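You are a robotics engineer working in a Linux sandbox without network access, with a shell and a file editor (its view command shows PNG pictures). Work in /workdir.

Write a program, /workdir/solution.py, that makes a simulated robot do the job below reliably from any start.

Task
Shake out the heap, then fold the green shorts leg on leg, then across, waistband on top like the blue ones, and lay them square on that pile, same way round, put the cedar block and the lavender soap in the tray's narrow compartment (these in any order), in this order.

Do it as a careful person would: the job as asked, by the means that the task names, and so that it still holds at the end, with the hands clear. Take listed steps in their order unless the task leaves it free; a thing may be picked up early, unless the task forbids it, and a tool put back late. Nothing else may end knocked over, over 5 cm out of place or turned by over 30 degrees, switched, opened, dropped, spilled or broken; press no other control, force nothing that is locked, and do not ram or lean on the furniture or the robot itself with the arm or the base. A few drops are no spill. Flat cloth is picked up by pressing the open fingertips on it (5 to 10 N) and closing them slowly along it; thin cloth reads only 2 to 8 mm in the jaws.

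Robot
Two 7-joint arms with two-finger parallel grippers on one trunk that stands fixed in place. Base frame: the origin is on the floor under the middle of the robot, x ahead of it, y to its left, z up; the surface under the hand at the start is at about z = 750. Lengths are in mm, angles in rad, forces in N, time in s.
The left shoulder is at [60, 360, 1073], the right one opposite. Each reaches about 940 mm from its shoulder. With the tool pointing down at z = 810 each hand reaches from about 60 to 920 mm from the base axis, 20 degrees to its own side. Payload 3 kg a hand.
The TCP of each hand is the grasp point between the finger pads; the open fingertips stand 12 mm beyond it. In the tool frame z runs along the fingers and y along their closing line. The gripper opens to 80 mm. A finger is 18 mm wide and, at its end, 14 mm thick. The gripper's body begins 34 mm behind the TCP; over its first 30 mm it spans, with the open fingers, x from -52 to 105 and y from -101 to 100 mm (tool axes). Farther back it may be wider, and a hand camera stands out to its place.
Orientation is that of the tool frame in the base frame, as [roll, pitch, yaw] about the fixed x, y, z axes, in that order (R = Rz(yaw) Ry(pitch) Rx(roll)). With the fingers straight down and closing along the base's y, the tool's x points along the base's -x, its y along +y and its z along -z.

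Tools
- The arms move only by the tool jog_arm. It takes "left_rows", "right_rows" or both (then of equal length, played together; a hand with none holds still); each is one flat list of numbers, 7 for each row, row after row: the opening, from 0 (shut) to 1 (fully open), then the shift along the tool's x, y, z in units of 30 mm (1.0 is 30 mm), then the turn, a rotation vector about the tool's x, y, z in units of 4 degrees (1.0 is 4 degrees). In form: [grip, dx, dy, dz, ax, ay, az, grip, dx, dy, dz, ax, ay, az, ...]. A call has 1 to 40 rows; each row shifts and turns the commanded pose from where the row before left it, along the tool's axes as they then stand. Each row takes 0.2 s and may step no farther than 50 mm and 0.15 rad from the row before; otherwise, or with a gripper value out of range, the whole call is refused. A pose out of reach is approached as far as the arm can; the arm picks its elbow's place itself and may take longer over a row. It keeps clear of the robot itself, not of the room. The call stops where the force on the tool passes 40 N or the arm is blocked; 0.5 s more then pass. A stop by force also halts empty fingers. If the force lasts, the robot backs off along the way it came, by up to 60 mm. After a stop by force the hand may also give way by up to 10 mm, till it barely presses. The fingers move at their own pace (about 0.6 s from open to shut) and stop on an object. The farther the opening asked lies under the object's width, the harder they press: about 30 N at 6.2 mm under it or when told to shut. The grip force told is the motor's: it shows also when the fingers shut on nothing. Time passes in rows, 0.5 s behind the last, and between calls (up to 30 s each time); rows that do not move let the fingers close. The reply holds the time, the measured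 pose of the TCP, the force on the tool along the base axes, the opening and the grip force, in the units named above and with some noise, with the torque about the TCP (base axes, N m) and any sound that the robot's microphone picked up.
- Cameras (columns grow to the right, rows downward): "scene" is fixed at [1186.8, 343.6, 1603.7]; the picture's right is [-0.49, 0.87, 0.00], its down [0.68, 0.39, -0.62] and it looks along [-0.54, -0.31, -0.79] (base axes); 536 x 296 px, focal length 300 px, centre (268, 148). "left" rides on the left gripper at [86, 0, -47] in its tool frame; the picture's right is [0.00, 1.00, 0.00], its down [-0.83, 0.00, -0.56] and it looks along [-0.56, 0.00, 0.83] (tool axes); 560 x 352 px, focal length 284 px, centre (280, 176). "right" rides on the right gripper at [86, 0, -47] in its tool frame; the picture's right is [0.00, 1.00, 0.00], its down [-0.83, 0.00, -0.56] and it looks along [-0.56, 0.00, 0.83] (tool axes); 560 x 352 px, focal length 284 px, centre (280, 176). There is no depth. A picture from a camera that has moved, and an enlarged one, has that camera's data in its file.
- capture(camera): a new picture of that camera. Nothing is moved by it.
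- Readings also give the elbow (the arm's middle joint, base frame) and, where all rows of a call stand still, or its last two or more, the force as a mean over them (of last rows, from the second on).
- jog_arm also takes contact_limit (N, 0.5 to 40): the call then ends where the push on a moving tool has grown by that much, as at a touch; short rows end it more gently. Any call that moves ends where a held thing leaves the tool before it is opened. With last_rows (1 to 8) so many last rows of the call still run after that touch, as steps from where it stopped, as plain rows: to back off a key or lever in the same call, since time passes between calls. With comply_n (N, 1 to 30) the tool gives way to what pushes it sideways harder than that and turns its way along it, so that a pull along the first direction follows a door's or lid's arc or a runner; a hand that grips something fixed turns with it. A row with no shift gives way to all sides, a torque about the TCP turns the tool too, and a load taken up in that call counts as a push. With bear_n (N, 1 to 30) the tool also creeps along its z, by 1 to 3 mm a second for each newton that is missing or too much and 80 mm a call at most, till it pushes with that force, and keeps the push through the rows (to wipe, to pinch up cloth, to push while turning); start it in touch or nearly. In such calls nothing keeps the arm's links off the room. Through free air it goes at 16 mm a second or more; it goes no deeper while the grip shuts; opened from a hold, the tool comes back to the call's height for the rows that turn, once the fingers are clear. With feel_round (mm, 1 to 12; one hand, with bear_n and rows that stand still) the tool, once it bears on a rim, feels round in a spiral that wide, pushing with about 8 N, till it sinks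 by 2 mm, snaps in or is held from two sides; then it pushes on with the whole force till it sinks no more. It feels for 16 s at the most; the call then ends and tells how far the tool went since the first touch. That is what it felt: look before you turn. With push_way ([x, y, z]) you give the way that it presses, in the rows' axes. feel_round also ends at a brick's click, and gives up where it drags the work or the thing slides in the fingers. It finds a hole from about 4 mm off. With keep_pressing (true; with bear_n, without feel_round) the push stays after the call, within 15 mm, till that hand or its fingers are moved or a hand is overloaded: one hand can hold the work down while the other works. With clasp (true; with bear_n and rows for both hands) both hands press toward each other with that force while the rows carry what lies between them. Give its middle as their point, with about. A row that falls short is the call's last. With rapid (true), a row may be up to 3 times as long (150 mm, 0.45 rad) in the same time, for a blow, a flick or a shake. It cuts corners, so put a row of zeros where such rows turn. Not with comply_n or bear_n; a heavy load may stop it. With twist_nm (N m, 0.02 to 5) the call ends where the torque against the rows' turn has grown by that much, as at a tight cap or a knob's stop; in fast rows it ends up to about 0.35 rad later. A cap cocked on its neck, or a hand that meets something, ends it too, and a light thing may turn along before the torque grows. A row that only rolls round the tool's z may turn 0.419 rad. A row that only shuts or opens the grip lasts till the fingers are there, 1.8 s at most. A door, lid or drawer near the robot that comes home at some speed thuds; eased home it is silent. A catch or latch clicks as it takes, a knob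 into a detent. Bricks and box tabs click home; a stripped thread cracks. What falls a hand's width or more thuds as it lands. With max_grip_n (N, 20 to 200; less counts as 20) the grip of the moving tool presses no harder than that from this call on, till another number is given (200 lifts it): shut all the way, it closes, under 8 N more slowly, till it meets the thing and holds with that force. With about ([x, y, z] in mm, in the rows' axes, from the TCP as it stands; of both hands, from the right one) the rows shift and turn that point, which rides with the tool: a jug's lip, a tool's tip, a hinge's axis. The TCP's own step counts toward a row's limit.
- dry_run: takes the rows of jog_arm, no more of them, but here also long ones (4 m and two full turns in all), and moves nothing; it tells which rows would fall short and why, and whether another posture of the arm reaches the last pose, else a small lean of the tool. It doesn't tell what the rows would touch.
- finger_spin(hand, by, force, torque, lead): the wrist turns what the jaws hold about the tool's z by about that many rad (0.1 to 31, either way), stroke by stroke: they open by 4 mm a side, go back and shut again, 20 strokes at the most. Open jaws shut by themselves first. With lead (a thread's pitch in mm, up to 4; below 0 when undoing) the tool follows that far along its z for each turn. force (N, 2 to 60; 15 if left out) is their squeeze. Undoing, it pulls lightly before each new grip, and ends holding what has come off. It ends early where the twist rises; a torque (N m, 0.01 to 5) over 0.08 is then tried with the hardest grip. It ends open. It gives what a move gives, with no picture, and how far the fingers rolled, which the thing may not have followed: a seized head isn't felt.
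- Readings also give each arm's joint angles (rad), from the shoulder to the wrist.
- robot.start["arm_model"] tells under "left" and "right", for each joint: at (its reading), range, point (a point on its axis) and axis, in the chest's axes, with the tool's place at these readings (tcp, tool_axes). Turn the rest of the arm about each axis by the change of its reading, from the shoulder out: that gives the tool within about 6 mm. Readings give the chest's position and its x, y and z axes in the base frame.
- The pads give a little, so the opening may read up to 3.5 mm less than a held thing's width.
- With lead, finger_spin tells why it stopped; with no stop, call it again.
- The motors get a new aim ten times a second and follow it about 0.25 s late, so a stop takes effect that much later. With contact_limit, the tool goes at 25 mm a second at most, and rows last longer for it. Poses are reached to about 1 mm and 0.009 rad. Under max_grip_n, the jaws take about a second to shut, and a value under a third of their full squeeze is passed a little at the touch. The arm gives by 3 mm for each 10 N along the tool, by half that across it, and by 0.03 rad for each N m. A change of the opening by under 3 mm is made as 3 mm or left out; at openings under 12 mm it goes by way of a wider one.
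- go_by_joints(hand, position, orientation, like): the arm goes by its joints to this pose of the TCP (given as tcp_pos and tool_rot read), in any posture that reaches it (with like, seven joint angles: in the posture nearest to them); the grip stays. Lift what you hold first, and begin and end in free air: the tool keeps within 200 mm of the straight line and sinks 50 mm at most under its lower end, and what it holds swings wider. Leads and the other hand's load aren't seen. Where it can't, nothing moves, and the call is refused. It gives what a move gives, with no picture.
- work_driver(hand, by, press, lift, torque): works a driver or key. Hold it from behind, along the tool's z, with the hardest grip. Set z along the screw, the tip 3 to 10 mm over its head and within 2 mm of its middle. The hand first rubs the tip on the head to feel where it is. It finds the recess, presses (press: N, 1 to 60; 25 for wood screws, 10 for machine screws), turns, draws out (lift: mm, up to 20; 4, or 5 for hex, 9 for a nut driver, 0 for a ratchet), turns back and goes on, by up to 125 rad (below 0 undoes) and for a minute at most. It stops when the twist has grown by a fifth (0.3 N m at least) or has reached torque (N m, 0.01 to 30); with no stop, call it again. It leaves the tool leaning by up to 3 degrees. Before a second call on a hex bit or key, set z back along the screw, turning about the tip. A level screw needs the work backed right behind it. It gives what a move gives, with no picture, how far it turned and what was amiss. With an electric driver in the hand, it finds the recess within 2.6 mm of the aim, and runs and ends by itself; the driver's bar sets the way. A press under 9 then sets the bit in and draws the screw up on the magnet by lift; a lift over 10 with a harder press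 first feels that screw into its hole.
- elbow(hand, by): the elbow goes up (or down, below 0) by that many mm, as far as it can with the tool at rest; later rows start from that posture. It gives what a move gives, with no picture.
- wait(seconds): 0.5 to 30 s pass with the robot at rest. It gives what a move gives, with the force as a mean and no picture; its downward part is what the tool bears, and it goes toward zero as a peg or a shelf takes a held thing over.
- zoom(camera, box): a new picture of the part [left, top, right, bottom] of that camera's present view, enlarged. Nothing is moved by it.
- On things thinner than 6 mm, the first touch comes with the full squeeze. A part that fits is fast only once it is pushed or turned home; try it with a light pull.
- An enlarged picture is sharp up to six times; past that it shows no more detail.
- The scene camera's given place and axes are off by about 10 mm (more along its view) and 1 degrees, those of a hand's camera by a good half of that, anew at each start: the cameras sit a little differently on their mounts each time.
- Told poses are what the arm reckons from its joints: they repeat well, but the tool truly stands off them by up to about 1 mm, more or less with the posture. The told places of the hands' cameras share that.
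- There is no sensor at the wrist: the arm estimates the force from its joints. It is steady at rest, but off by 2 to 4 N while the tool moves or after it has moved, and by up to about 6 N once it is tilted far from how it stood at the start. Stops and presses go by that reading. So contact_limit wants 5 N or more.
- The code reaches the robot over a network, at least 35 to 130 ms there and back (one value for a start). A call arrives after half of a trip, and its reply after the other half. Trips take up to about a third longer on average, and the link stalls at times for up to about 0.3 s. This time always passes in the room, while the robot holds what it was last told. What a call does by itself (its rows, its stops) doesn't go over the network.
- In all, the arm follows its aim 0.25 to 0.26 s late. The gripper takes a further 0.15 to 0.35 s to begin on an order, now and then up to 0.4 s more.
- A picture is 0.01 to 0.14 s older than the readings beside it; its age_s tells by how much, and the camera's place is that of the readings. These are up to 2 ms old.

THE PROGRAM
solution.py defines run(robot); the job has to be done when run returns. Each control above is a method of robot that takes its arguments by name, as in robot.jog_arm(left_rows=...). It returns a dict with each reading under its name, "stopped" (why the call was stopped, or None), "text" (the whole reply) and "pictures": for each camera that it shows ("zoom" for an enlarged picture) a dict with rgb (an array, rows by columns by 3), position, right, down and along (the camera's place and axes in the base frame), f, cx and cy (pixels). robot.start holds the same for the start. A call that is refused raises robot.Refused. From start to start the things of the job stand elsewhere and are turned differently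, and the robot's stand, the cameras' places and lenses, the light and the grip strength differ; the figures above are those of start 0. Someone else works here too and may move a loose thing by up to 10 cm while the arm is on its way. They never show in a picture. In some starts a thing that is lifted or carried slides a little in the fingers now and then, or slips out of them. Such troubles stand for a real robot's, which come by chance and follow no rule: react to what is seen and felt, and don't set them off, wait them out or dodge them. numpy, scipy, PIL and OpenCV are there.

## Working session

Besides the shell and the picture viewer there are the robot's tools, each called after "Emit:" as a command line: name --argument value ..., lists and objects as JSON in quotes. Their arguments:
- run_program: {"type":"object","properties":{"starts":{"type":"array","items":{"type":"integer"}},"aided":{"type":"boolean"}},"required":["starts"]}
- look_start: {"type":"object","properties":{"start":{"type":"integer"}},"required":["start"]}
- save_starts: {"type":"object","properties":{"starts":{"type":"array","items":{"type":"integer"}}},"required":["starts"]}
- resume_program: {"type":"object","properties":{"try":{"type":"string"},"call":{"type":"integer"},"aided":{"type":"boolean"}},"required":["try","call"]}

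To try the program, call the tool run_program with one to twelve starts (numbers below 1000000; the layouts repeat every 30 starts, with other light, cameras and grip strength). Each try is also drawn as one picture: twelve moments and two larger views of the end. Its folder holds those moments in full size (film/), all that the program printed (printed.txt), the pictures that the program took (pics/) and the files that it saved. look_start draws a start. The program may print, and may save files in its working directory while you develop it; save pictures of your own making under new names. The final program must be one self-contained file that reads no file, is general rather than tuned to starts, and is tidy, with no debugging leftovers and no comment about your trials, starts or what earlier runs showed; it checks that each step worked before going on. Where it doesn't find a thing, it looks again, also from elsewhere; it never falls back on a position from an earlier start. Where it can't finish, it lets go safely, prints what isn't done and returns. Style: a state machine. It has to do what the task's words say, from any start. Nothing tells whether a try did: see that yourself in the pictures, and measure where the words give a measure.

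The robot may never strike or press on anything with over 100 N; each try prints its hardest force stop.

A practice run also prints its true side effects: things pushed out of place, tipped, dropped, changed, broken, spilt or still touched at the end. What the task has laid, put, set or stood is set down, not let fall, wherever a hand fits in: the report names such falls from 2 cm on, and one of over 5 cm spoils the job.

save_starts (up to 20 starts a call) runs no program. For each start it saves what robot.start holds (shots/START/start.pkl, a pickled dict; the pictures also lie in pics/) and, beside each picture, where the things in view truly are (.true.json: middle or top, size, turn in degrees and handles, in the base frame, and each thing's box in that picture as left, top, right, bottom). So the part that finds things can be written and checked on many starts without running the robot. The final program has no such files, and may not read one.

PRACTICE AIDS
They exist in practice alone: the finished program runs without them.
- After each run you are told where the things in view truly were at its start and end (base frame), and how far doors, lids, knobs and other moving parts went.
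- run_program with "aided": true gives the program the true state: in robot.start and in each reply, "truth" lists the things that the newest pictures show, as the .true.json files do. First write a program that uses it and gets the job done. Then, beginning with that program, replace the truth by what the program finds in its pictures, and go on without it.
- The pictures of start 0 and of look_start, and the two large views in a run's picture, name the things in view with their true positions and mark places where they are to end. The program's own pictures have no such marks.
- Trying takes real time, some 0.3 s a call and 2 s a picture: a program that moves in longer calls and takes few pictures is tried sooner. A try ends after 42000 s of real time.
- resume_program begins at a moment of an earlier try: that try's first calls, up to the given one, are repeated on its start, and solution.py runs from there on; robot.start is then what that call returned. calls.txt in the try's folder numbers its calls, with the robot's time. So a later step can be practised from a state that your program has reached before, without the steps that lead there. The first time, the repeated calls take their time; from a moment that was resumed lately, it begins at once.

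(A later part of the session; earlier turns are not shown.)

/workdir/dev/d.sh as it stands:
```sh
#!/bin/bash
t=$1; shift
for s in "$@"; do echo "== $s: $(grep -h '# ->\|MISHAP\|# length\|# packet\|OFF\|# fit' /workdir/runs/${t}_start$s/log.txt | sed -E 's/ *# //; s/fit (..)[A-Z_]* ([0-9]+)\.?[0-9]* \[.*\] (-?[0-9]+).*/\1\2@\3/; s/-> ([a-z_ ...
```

Emit:
run_program --starts '[0,3,6,9,11,13,15,16,17,18,19,20]' --aided true

```text
start 0: the program ran to its end; ended at 309 s after 124 calls; force stops 0; side effects: shorts is still touched; picture: runs/021_start0/film.png
truly, at the start (base frame, mm): green shorts middle [586.0, 105.0, 781.0], its own corners (two of the hem, then the upper outer ends) [[633.0, 90.0, 751.0], [623.0, 213.0, 751.0], [514.0, 226.0, 755.0], [488.0, 66.0, 752.0]], the middle of its top edge [561.0, 175.0, 751.0], 19% lying open; cedar block middle [776.0, -199.0, 761.0], turned -108.0 degrees; tray's narrow compartment top [552.0, -178.0, 756.0], turned -92.0 degrees; lavender soap middle [777.0, -335.0, 762.0], turned -93.0 degrees; folded blue shorts middle [545.0, -392.0, 780.0], turned -92.0 degrees; pine linen tray middle [545.0, -347.0, 762.0], turned -92.0 degrees; folded blue shorts middle [528.0, -402.0, 764.0], turned -93.0 degrees
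truly, at the end (base frame, mm): green shorts middle [693.0, 283.0, 763.0], its own corners (two of the hem, then the upper outer ends) [[421.0, 470.0, 756.0], [818.0, -75.0, 756.0], [705.0, 294.0, 753.0], [852.0, 469.0, 793.0]], the middle of its top edge [738.0, 409.0, 751.0], 51% lying open; cedar block middle [776.0, -199.0, 761.0], turned -108.0 degrees; tray's narrow compartment top [552.0, -178.0, 756.0], turned -92.0 degrees; lavender soap middle [777.0, -335.0, 762.0], turned -93.0 degrees; coffee tray leaflet middle [1033.0, -130.0, 518.0], turned 90.0 degrees; pine linen tray middle [545.0, -347.0, 762.0], turned -92.0 degrees; folded blue shorts middle [545.0, -392.0, 780.0], turned -91.0 degrees
Not done: fold the green shorts and lay them square on the pile; put the cedar block in the narrow compartment; put the lavender soap in the narrow compartment.

start 3: the program ran to its end; ended at 340 s after 158 calls; force stops 1, the hardest at 40 N; side effects: none; picture: runs/021_start3/film.png
truly, at the start (base frame, mm): green shorts middle [584.0, 103.0, 781.0], its own corners (two of the hem, then the upper outer ends) [[630.0, 62.0, 751.0], [610.0, 169.0, 751.0], [600.0, 181.0, 783.0], [690.0, 105.0, 752.0]], the middle of its top edge [550.0, 183.0, 807.0], 22% lying open; cedar block middle [792.0, -179.0, 761.0], turned -70.0 degrees; tray's narrow compartment top [550.0, -181.0, 756.0], turned -90.0 degrees; lavender soap middle [797.0, -331.0, 762.0], turned -102.0 degrees; folded blue shorts middle [551.0, -395.0, 780.0], turned -89.0 degrees; pine linen tray middle [550.0, -350.0, 762.0], turned -90.0 degrees; folded blue shorts middle [535.0, -407.0, 764.0], turned -91.0 degrees
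truly, at the end (base frame, mm): green shorts middle [533.0, -376.0, 799.0], its own corners (two of the hem, then the upper outer ends) [[594.0, -515.0, 791.0], [628.0, -510.0, 807.0], [678.0, -421.0, 789.0], [661.0, -440.0, 822.0]], the middle of its top edge [671.0, -279.0, 811.0], 29% lying open; cedar block middle [507.0, -182.0, 767.0], turned -90.0 degrees; tray's narrow compartment top [551.0, -181.0, 756.0], turned -90.0 degrees; lavender soap middle [626.0, -179.0, 768.0], turned -93.0 degrees; folded blue shorts middle [551.0, -395.0, 780.0], turned -89.0 degrees; folded blue shorts middle [535.0, -407.0, 764.0], turned -91.0 degrees; pine linen tray middle [550.0, -350.0, 762.0], turned -90.0 degrees
The job is done.

start 6: the program ran to its end; ended at 332 s after 149 calls; force stops 1, the hardest at 40 N; side effects: none; picture: runs/021_start6/film.png
truly, at the start (base frame, mm): green shorts middle [586.0, 105.0, 781.0], its own corners (two of the hem, then the upper outer ends) [[633.0, 90.0, 751.0], [623.0, 213.0, 751.0], [514.0, 226.0, 755.0], [488.0, 66.0, 752.0]], the middle of its top edge [561.0, 175.0, 751.0], 19% lying open; cedar block middle [768.0, -153.0, 761.0], turned -82.0 degrees; tray's narrow compartment top [550.0, -181.0, 756.0], turned -90.0 degrees; lavender soap middle [800.0, -297.0, 762.0], turned -70.0 degrees; folded blue shorts middle [551.0, -395.0, 780.0], turned -89.0 degrees; pine linen tray middle [550.0, -350.0, 762.0], turned -90.0 degrees; folded blue shorts middle [535.0, -406.0, 764.0], turned -91.0 degrees
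truly, at the end (base frame, mm): green shorts middle [606.0, 192.0, 757.0], its own corners (two of the hem, then the upper outer ends) [[381.0, 358.0, 754.0], [367.0, -78.0, 758.0], [827.0, 17.0, 758.0], [796.0, 368.0, 770.0]], the middle of its top edge [797.0, 181.0, 782.0], 72% lying open; cedar block middle [768.0, -153.0, 761.0], turned -82.0 degrees; tray's narrow compartment top [550.0, -181.0, 756.0], turned -90.0 degrees; lavender soap middle [800.0, -297.0, 762.0], turned -70.0 degrees
Not done: fold the green shorts and lay them square on the pile; put the cedar block in the narrow compartment; put the lavender soap in the narrow compartment.

start 9: the program ran to its end; ended at 351 s after 147 calls; force stops 0; side effects: none; picture: runs/021_start9/film.png
truly, at the start (base frame, mm): green shorts middle [586.0, 105.0, 781.0], its own corners (two of the hem, then the upper outer ends) [[633.0, 90.0, 751.0], [623.0, 213.0, 751.0], [514.0, 226.0, 755.0], [488.0, 66.0, 752.0]], the middle of its top edge [561.0, 175.0, 751.0], 19% lying open; cedar block middle [798.0, -137.0, 761.0], turned -70.0 degrees; tray's narrow compartment top [543.0, -224.0, 756.0], turned -93.0 degrees; lavender soap middle [784.0, -300.0, 762.0], turned -84.0 degrees; folded blue shorts middle [535.0, -438.0, 780.0], turned -92.0 degrees; pine linen tray middle [536.0, -393.0, 762.0], turned -93.0 degrees; folded blue shorts middle [518.0, -448.0, 764.0], turned -93.0 degrees
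truly, at the end (base frame, mm): green shorts middle [509.0, -413.0, 799.0], its own corners (two of the hem, then the upper outer ends) [[538.0, -556.0, 792.0], [558.0, -567.0, 797.0], [665.0, -465.0, 796.0], [650.0, -489.0, 807.0]], the middle of its top edge [662.0, -306.0, 813.0], 29% lying open; cedar block middle [499.0, -222.0, 767.0], turned -92.0 degrees; tray's narrow compartment top [543.0, -224.0, 756.0], turned -93.0 degrees; lavender soap middle [620.0, -227.0, 768.0], turned -93.0 degrees; folded blue shorts middle [535.0, -438.0, 780.0], turned -92.0 degrees; folded blue shorts middle [518.0, -448.0, 764.0], turned -93.0 degrees; pine linen tray middle [536.0, -393.0, 762.0], turned -93.0 degrees
The job is done.

start 11: the program ran to its end; ended at 317 s after 125 calls; force stops 0; side effects: shorts is still touched; picture: runs/021_start11/film.png
truly, at the start (base frame, mm): green shorts middle [574.0, 115.0, 781.0], its own corners (two of the hem, then the upper outer ends) [[527.0, 129.0, 751.0], [537.0, 7.0, 751.0], [646.0, -6.0, 755.0], [672.0, 154.0, 752.0]], the middle of its top edge [599.0, 44.0, 751.0], 19% lying open; cedar block middle [788.0, -157.0, 761.0], turned -112.0 degrees; tray's narrow compartment top [538.0, -193.0, 756.0], turned -89.0 degrees; lavender soap middle [795.0, -305.0, 762.0], turned -84.0 degrees; folded blue shorts middle [543.0, -406.0, 780.0], turned -88.0 degrees; folded blue shorts middle [527.0, -417.0, 764.0], turned -90.0 degrees; pine linen tray middle [541.0, -362.0, 762.0], turned -89.0 degrees
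truly, at the end (base frame, mm): green shorts middle [616.0, 180.0, 756.0], its own corners (two of the hem, then the upper outer ends) [[835.0, -86.0, 792.0], [837.0, 416.0, 783.0], [397.0, 363.0, 766.0], [406.0, -11.0, 764.0]], the middle of its top edge [392.0, 173.0, 752.0], 72% lying open; cedar block middle [788.0, -157.0, 761.0], turned -112.0 degrees; tray's narrow compartment top [538.0, -193.0, 756.0], turned -89.0 degrees; lavender soap middle [795.0, -305.0, 762.0], turned -84.0 degrees; pine linen tray middle [541.0, -362.0, 762.0], turned -89.0 degrees; folded blue shorts middle [542.0, -406.0, 780.0], turned -88.0 degrees; folded blue shorts middle [527.0, -417.0, 764.0], turned -90.0 degrees
Not done: fold the green shorts and lay them square on the pile; put the cedar block in the narrow compartment; put the lavender soap in the narrow compartment.

start 13: the program ran to its end; ended at 341 s after 145 calls; force stops 0; side effects: none; picture: runs/021_start13/film.png
truly, at the start (base frame, mm): green shorts middle [584.0, 103.0, 781.0], its own corners (two of the hem, then the upper outer ends) [[630.0, 62.0, 751.0], [610.0, 169.0, 751.0], [600.0, 181.0, 783.0], [690.0, 105.0, 752.0]], the middle of its top edge [550.0, 183.0, 807.0], 22% lying open; cedar block middle [771.0, -184.0, 761.0], turned -79.0 degrees; tray's narrow compartment top [550.0, -181.0, 756.0], turned -90.0 degrees; lavender soap middle [781.0, -331.0, 762.0], turned -108.0 degrees; folded blue shorts middle [551.0, -395.0, 780.0], turned -89.0 degrees; pine linen tray middle [550.0, -350.0, 762.0], turned -90.0 degrees; folded blue shorts middle [535.0, -407.0, 764.0], turned -91.0 degrees
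truly, at the end (base frame, mm): green shorts middle [528.0, -375.0, 800.0], its own corners (two of the hem, then the upper outer ends) [[613.0, -523.0, 803.0], [580.0, -506.0, 790.0], [667.0, -431.0, 821.0], [675.0, -416.0, 789.0]], the middle of its top edge [683.0, -261.0, 794.0], 29% lying open; cedar block middle [503.0, -173.0, 767.0], turned -180.0 degrees; tray's narrow compartment top [550.0, -181.0, 756.0], turned -90.0 degrees; lavender soap middle [626.0, -174.0, 768.0], turned 0.0 degrees; folded blue shorts middle [551.0, -395.0, 780.0], turned -89.0 degrees; folded blue shorts middle [535.0, -407.0, 764.0], turned -91.0 degrees; pine linen tray middle [550.0, -350.0, 762.0], turned -90.0 degrees
The job is done.

start 15: the program ran to its end; ended at 438 s after 194 calls; force stops 1, the hardest at 58 N; side effects: none; picture: runs/021_start15/film.png
truly, at the start (base frame, mm): green shorts middle [584.0, 103.0, 781.0], its own corners (two of the hem, then the upper outer ends) [[630.0, 62.0, 751.0], [610.0, 169.0, 751.0], [600.0, 181.0, 783.0], [690.0, 105.0, 752.0]], the middle of its top edge [550.0, 183.0, 807.0], 22% lying open; cedar block middle [789.0, -136.0, 761.0], turned -120.0 degrees; tray's narrow compartment top [537.0, -184.0, 756.0], turned -91.0 degrees; lavender soap middle [775.0, -329.0, 762.0], turned -107.0 degrees; folded blue shorts middle [536.0, -397.0, 780.0], turned -90.0 degrees; pine linen tray middle [535.0, -353.0, 762.0], turned -91.0 degrees; folded blue shorts middle [520.0, -410.0, 764.0], turned -91.0 degrees
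truly, at the end (base frame, mm): green shorts middle [506.0, -367.0, 800.0], its own corners (two of the hem, then the upper outer ends) [[538.0, -510.0, 792.0], [560.0, -525.0, 813.0], [667.0, -398.0, 790.0], [656.0, -424.0, 816.0]], the middle of its top edge [649.0, -252.0, 815.0], 28% lying open; cedar block middle [490.0, -181.0, 767.0], turned 86.0 degrees; tray's narrow compartment top [533.0, -183.0, 756.0], turned -90.0 degrees; lavender soap middle [614.0, -171.0, 768.0], turned 179.0 degrees; folded blue shorts middle [534.0, -396.0, 780.0], turned -89.0 degrees; folded blue shorts middle [518.0, -408.0, 764.0], turned -91.0 degrees; pine linen tray middle [533.0, -352.0, 762.0], turned -90.0 degrees
The job is done.

start 16: the program ran to its end; ended at 321 s after 138 calls; force stops 0; side effects: none; picture: runs/021_start16/film.png
truly, at the start (base frame, mm): green shorts middle [574.0, 115.0, 781.0], its own corners (two of the hem, then the upper outer ends) [[527.0, 130.0, 751.0], [537.0, 7.0, 751.0], [646.0, -6.0, 755.0], [672.0, 154.0, 752.0]], the middle of its top edge [599.0, 45.0, 751.0], 19% lying open; cedar block middle [772.0, -137.0, 761.0], turned -71.0 degrees; tray's narrow compartment top [550.0, -196.0, 756.0], turned -90.0 degrees; lavender soap middle [788.0, -279.0, 762.0], turned -76.0 degrees; pine linen tray middle [551.0, -365.0, 762.0], turned -90.0 degrees; folded blue shorts middle [552.0, -410.0, 780.0], turned -89.0 degrees; folded blue shorts middle [536.0, -421.0, 764.0], turned -90.0 degrees
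truly, at the end (base frame, mm): green shorts middle [562.0, 181.0, 756.0], its own corners (two of the hem, then the upper outer ends) [[819.0, 445.0, 768.0], [814.0, -60.0, 768.0], [363.0, -10.0, 768.0], [338.0, 364.0, 766.0]], the middle of its top edge [342.0, 174.0, 760.0], 66% lying open; cedar block middle [772.0, -137.0, 761.0], turned -71.0 degrees; tray's narrow compartment top [550.0, -196.0, 756.0], turned -90.0 degrees; lavender soap middle [788.0, -279.0, 762.0], turned -76.0 degrees; pine linen tray middle [551.0, -365.0, 762.0], turned -90.0 degrees; folded blue shorts middle [552.0, -410.0, 780.0], turned -89.0 degrees
Not done: fold the green shorts and lay them square on the pile; put the cedar block in the narrow compartment; put the lavender soap in the narrow compartment.

start 17: the program ran to its end; ended at 343 s after 142 calls; force stops 0; side effects: shorts is still touched; picture: runs/021_start17/film.png
truly, at the start (base frame, mm): green shorts middle [576.0, 117.0, 781.0], its own corners (two of the hem, then the upper outer ends) [[530.0, 158.0, 751.0], [550.0, 51.0, 751.0], [561.0, 39.0, 783.0], [470.0, 115.0, 752.0]], the middle of its top edge [610.0, 37.0, 807.0], 22% lying open; cedar block middle [772.0, -178.0, 761.0], turned -75.0 degrees; tray's narrow compartment top [535.0, -209.0, 756.0], turned -90.0 degrees; lavender soap middle [754.0, -272.0, 762.0], turned -101.0 degrees; folded blue shorts middle [536.0, -423.0, 780.0], turned -89.0 degrees; pine linen tray middle [535.0, -378.0, 762.0], turned -90.0 degrees; folded blue shorts middle [520.0, -435.0, 764.0], turned -91.0 degrees
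truly, at the end (base frame, mm): green shorts middle [614.0, 177.0, 756.0], its own corners (two of the hem, then the upper outer ends) [[841.0, 422.0, 810.0], [831.0, -82.0, 763.0], [393.0, -7.0, 767.0], [404.0, 366.0, 763.0]], the middle of its top edge [393.0, 181.0, 754.0], 71% lying open; cedar block middle [772.0, -178.0, 761.0], turned -75.0 degrees; tray's narrow compartment top [535.0, -210.0, 756.0], turned -90.0 degrees; lavender soap middle [754.0, -272.0, 762.0], turned -101.0 degrees; pine linen tray middle [535.0, -379.0, 762.0], turned -90.0 degrees; folded blue shorts middle [536.0, -423.0, 780.0], turned -89.0 degrees; folded blue shorts middle [520.0, -435.0, 764.0], turned -91.0 degrees
Not done: fold the green shorts and lay them square on the pile; put the cedar block in the narrow compartment; put the lavender soap in the narrow compartment.

start 18: the program ran to its end; ended at 321 s after 125 calls; force stops 0; side effects: shorts is still touched; picture: runs/021_start18/film.png
truly, at the start (base frame, mm): green shorts middle [574.0, 115.0, 781.0], its own corners (two of the hem, then the upper outer ends) [[527.0, 129.0, 751.0], [537.0, 7.0, 751.0], [646.0, -6.0, 755.0], [672.0, 154.0, 752.0]], the middle of its top edge [599.0, 44.0, 751.0], 19% lying open; cedar block middle [776.0, -199.0, 761.0], turned -95.0 degrees; tray's narrow compartment top [547.0, -181.0, 756.0], turned -93.0 degrees; lavender soap middle [778.0, -317.0, 762.0], turned -93.0 degrees; folded blue shorts middle [537.0, -394.0, 780.0], turned -92.0 degrees; pine linen tray middle [538.0, -349.0, 762.0], turned -93.0 degrees; folded blue shorts middle [520.0, -403.0, 764.0], turned -94.0 degrees
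truly, at the end (base frame, mm): green shorts middle [602.0, 211.0, 756.0], its own corners (two of the hem, then the upper outer ends) [[844.0, -59.0, 767.0], [850.0, 450.0, 790.0], [392.0, 410.0, 759.0], [376.0, 34.0, 762.0]], the middle of its top edge [370.0, 220.0, 753.0], 73% lying open; cedar block middle [776.0, -199.0, 761.0], turned -95.0 degrees; tray's narrow compartment top [546.0, -181.0, 756.0], turned -93.0 degrees; lavender soap middle [778.0, -317.0, 762.0], turned -93.0 degrees; pine linen tray middle [538.0, -349.0, 762.0], turned -93.0 degrees; folded blue shorts middle [537.0, -394.0, 780.0], turned -92.0 degrees
Not done: fold the green shorts and lay them square on the pile; put the cedar block in the narrow compartment; put the lavender soap in the narrow compartment.

start 19: the program ran to its end; ended at 253 s after 112 calls; force stops 0; side effects: none; picture: runs/021_start19/film.png
truly, at the start (base frame, mm): green shorts middle [576.0, 117.0, 781.0], its own corners (two of the hem, then the upper outer ends) [[530.0, 158.0, 751.0], [550.0, 50.0, 751.0], [561.0, 39.0, 783.0], [470.0, 115.0, 752.0]], the middle of its top edge [610.0, 37.0, 807.0], 22% lying open; cedar block middle [793.0, -132.0, 761.0], turned -108.0 degrees; tray's narrow compartment top [545.0, -177.0, 756.0], turned -92.0 degrees; lavender soap middle [783.0, -314.0, 762.0], turned -70.0 degrees; folded blue shorts middle [537.0, -390.0, 780.0], turned -92.0 degrees; pine linen tray middle [538.0, -345.0, 762.0], turned -92.0 degrees; folded blue shorts middle [520.0, -400.0, 764.0], turned -93.0 degrees
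truly, at the end (base frame, mm): green shorts middle [514.0, -369.0, 798.0], its own corners (two of the hem, then the upper outer ends) [[553.0, -525.0, 808.0], [572.0, -508.0, 817.0], [673.0, -400.0, 801.0], [648.0, -440.0, 806.0]], the middle of its top edge [658.0, -268.0, 816.0], 30% lying open; cedar block middle [499.0, -175.0, 767.0], turned 86.0 degrees; tray's narrow compartment top [545.0, -177.0, 756.0], turned -92.0 degrees; lavender soap middle [619.0, -179.0, 768.0], turned 84.0 degrees; folded blue shorts middle [537.0, -390.0, 780.0], turned -92.0 degrees; folded blue shorts middle [520.0, -400.0, 764.0], turned -93.0 degrees; pine linen tray middle [538.0, -345.0, 762.0], turned -92.0 degrees
The job is done.

start 20: the program ran to its end; ended at 344 s after 140 calls; force stops 0; side effects: shorts is still touched; picture: runs/021_start20/film.png
truly, at the start (base frame, mm): green shorts middle [584.0, 103.0, 781.0], its own corners (two of the hem, then the upper outer ends) [[630.0, 62.0, 751.0], [610.0, 169.0, 751.0], [600.0, 181.0, 783.0], [690.0, 105.0, 752.0]], the middle of its top edge [550.0, 183.0, 807.0], 22% lying open; cedar block middle [768.0, -182.0, 761.0], turned -74.0 degrees; tray's narrow compartment top [532.0, -218.0, 756.0], turned -91.0 degrees; lavender soap middle [796.0, -308.0, 762.0], turned -123.0 degrees; pine linen tray middle [530.0, -387.0, 762.0], turned -91.0 degrees; folded blue shorts middle [530.0, -432.0, 780.0], turned -90.0 degrees; folded blue shorts middle [514.0, -444.0, 764.0], turned -92.0 degrees
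truly, at the end (base frame, mm): green shorts middle [615.0, 163.0, 756.0], its own corners (two of the hem, then the upper outer ends) [[832.0, 383.0, 798.0], [791.0, -126.0, 777.0], [401.0, -26.0, 766.0], [393.0, 347.0, 760.0]], the middle of its top edge [393.0, 160.0, 756.0], 72% lying open; cedar block middle [768.0, -182.0, 761.0], turned -74.0 degrees; tray's narrow compartment top [532.0, -218.0, 756.0], turned -91.0 degrees; lavender soap middle [796.0, -308.0, 762.0], turned -123.0 degrees; pine linen tray middle [530.0, -387.0, 762.0], turned -91.0 degrees; folded blue shorts middle [530.0, -432.0, 780.0], turned -90.0 degrees
Not done: fold the green shorts and lay them square on the pile; put the cedar block in the narrow compartment; put the lavender soap in the narrow compartment.
```

```bash
cd /workdir; dev/d.sh 021 0 3 6 9 11 13 15 16 17 18 19 20;  python3 dev/ww.py 021 0 3 6 9 11 13 15 16 17 18 19 20
```

```text
== 0: >lift_heap ; len554 len672 FL19@179 TU30@177 ST5@179 >waist; FL13@-3 TU9@-2 >fold_legs ; LE8@88 >fold_across ; packet [-280.8 -292.1] [20.9 35.2] 75845.25 False >lift_heap ; len410 len591 
== 3: >lift_heap ; len451 len584 FL64@164 TU60@-50 ST53@159 >hems; MISHAP the corner is no longer there FL64@164 TU60@-49 ST53@159 >hems; MISHAP the corner is no longer there >lift_heap ; MISHAP lift_heap the cloth is not in the fingers >lift_heap ; len658 FL22@-178 TU27@-178 ST7@-178 >waist; FL16@-2 TU12@-3 >fold_legs ; LE6@92 >fold_across ; PA5@-0 packet [-273.7 -288.5] [ 2.1 -1.9] 69079.5 True 
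== 6: >lift_heap ; len543 MISHAP shake_out a move was stopped >lift_heap ; len549 len650 FL52@47 TU41@51 ST35@164 >hems; FL47@173 TU39@178 ST37@-77 >hems; FL53@-24 TU46@-53 ST41@170 >hems; FL49@160 TU36@153 ST31@164 >lift_heap ; len659 FL21@178 TU24@-178 ST8@179 >waist; 
== 9: >lift_heap ; len556 len586 FL56@47 TU47@139 ST44@152 >hems; FL20@76 TU19@73 ST20@76 >hems; FL27@174 TU27@176 ST10@177 >waist; FL17@4 TU10@3 >fold_legs ; LE5@89 >fold_across ; PA2@-3 packet [-280.6 -289.6] [ 2.5 -3.1] 69727.5 True 
== 11: >lift_heap ; len558 len686 FL24@178 TU26@179 ST7@-179 >waist; FL12@1 TU15@1 >fold_legs ; LE5@93 >fold_across ; packet [-281.4 -278.8] [23.9 48.3] 76034.25 False >lift_heap ; len598 len650 
== 13: >lift_heap ; len440 len596 FL44@179 TU38@173 ST30@177 >hems; FL25@-176 TU26@-177 ST8@-176 >waist; MISHAP the cloth is not in the fingers FL30@-176 TU27@-177 ST11@-177 >waist; FL24@-7 TU16@-4 >fold_legs ; LE6@89 >fold_across ; PA3@1 packet [-280.5 -290. ] [ 3. -5.] 69084.0 True 
== 15: >lift_heap ; len438 len588 FL38@175 TU32@169 ST30@173 >hems; FL30@-176 TU22@-177 ST14@-176 >waist; FL11@1 TU13@3 >fold_legs ; LE12@89 >lift_heap ; len703 FL28@178 TU24@179 ST10@178 >waist; FL16@2 TU11@3 >fold_legs ; LE5@91 >fold_across ; PA4@-0 packet [-277.6 -286.6] [3.6 6.4] 67203.0 True MISHAP put_block a move was stopped 
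== 16: >lift_heap ; len577 len681 MISHAP take_tail the cloth is not in the fingers >lift_heap ; len450 len667 FL25@176 TU22@177 ST7@177 >waist; FL11@0 TU16@0 >fold_legs ; LE16@98 >lift_heap ; len637 FL40@176 TU34@167 ST28@174 >hems; 
== 17: >lift_heap ; len456 len610 FL45@177 TU37@172 ST30@169 >hems; FL23@178 TU27@179 ST7@178 >waist; FL20@-1 TU5@-0 >fold_legs ; LE5@90 >fold_across ; packet [-283.4 -296.9] [18.5 16.9] 75676.5 False >lift_heap ; len480 len662 
== 18: >lift_heap ; len556 len670 FL31@-168 TU32@-175 ST13@-170 >waist; FL18@1 TU7@2 >fold_legs ; LE5@90 >fold_across ; packet [-282.2 -280.9] [ 9.1 -1.1] 71619.75 False >lift_heap ; len511 len677 
== 19: >lift_heap ; len531 len642 FL25@175 TU25@176 ST9@175 >waist; FL15@-0 TU7@-2 >fold_legs ; LE5@88 >fold_across ; PA2@-2 packet [-276.8 -296.5] [ 5.4 -2. ] 70368.75 True 
== 20: >lift_heap ; len433 len600 FL36@171 TU33@166 ST30@169 >hems; FL30@-177 TU22@-179 ST14@-178 >waist; FL15@2 TU14@4 >fold_legs ; LE7@91 >fold_across ; packet [-290.1 -293.2] [15.3 58.5] 78466.5 False >lift_heap ; len548 len648 
0 44 (21,20) z11 g3.1 (17,18) z15 g3.9 span 328 F 9.0 N hang [-13. -12.] N laid [-6. -8.] free [-38.  -2.]
3 88 (24,21) z11 g3.1 (17,16) z15 g2.9 span 332 F 10.0 N hang [-19. -14.] N laid [-24.  -8.] free [-4.  4.]
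6 136 (19,21) z16 g2.9 (20,18) z10 g4.6 span 323 F 8.0 N hang [-18. -10.] N laid [-12.  -5.] free [-12.   7.]
9 78 (16,21) z15 g4.5 (16,17) z10 g3.8 span 318 F 6.0 N hang [-12.  -2.] N laid [-8.  0.] free [  4. -20.]
11 44 (23,15) z18 g3.2 (21,13) z19 g4.3 span 310 F 8.0 N hang [-16.  -9.] N laid [-8. -6.] free [ 18. -13.]
13 incomplete
13 71 (20,24) z8 g5.0 (21,18) z16 g3.2 span 330 F 9.0 N hang [-14. -12.] N laid [-16.  -6.] free [31.  2.]
15 61 (20,15) z5 g3.7 (24,16) z12 g5.8 span 322 F 7.0 N hang [-17.  -3.] N laid [-10.   2.] free [ 19. -24.]
15 114 (22,17) z9 g3.0 (19,12) z21 g3.8 span 323 F 4.0 N hang [-18.  -7.] N laid [-13.  -3.] free [  2. -22.]
16 72 (20,12) z6 g3.5 (19,12) z20 g3.5 span 323 F 5.0 N hang [-17. -12.] N laid [-22.  -4.] free [ 13. -12.]
17 61 (19,23) z25 g4.2 (15,18) z16 g5.0 span 310 F 11.0 N hang [-22. -18.] N laid [-24.  -8.] free [-22.   6.]
18 45 (21,19) z9 g3.9 (21,16) z11 g4.8 span 316 F 9.0 N hang [-16. -10.] N laid [-12.  -8.] free [ -5. -22.]
19 44 (19,19) z8 g3.2 (16,14) z17 g4.0 span 326 F 6.0 N hang [-18. -18.] N laid [-23.  -9.] free [-36.   2.]
20 61 (21,19) z10 g2.2 (24,16) z15 g5.3 span 314 F 8.0 N hang [-14. -12.] N laid [-12. -10.] free [ -6. -26.]
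```

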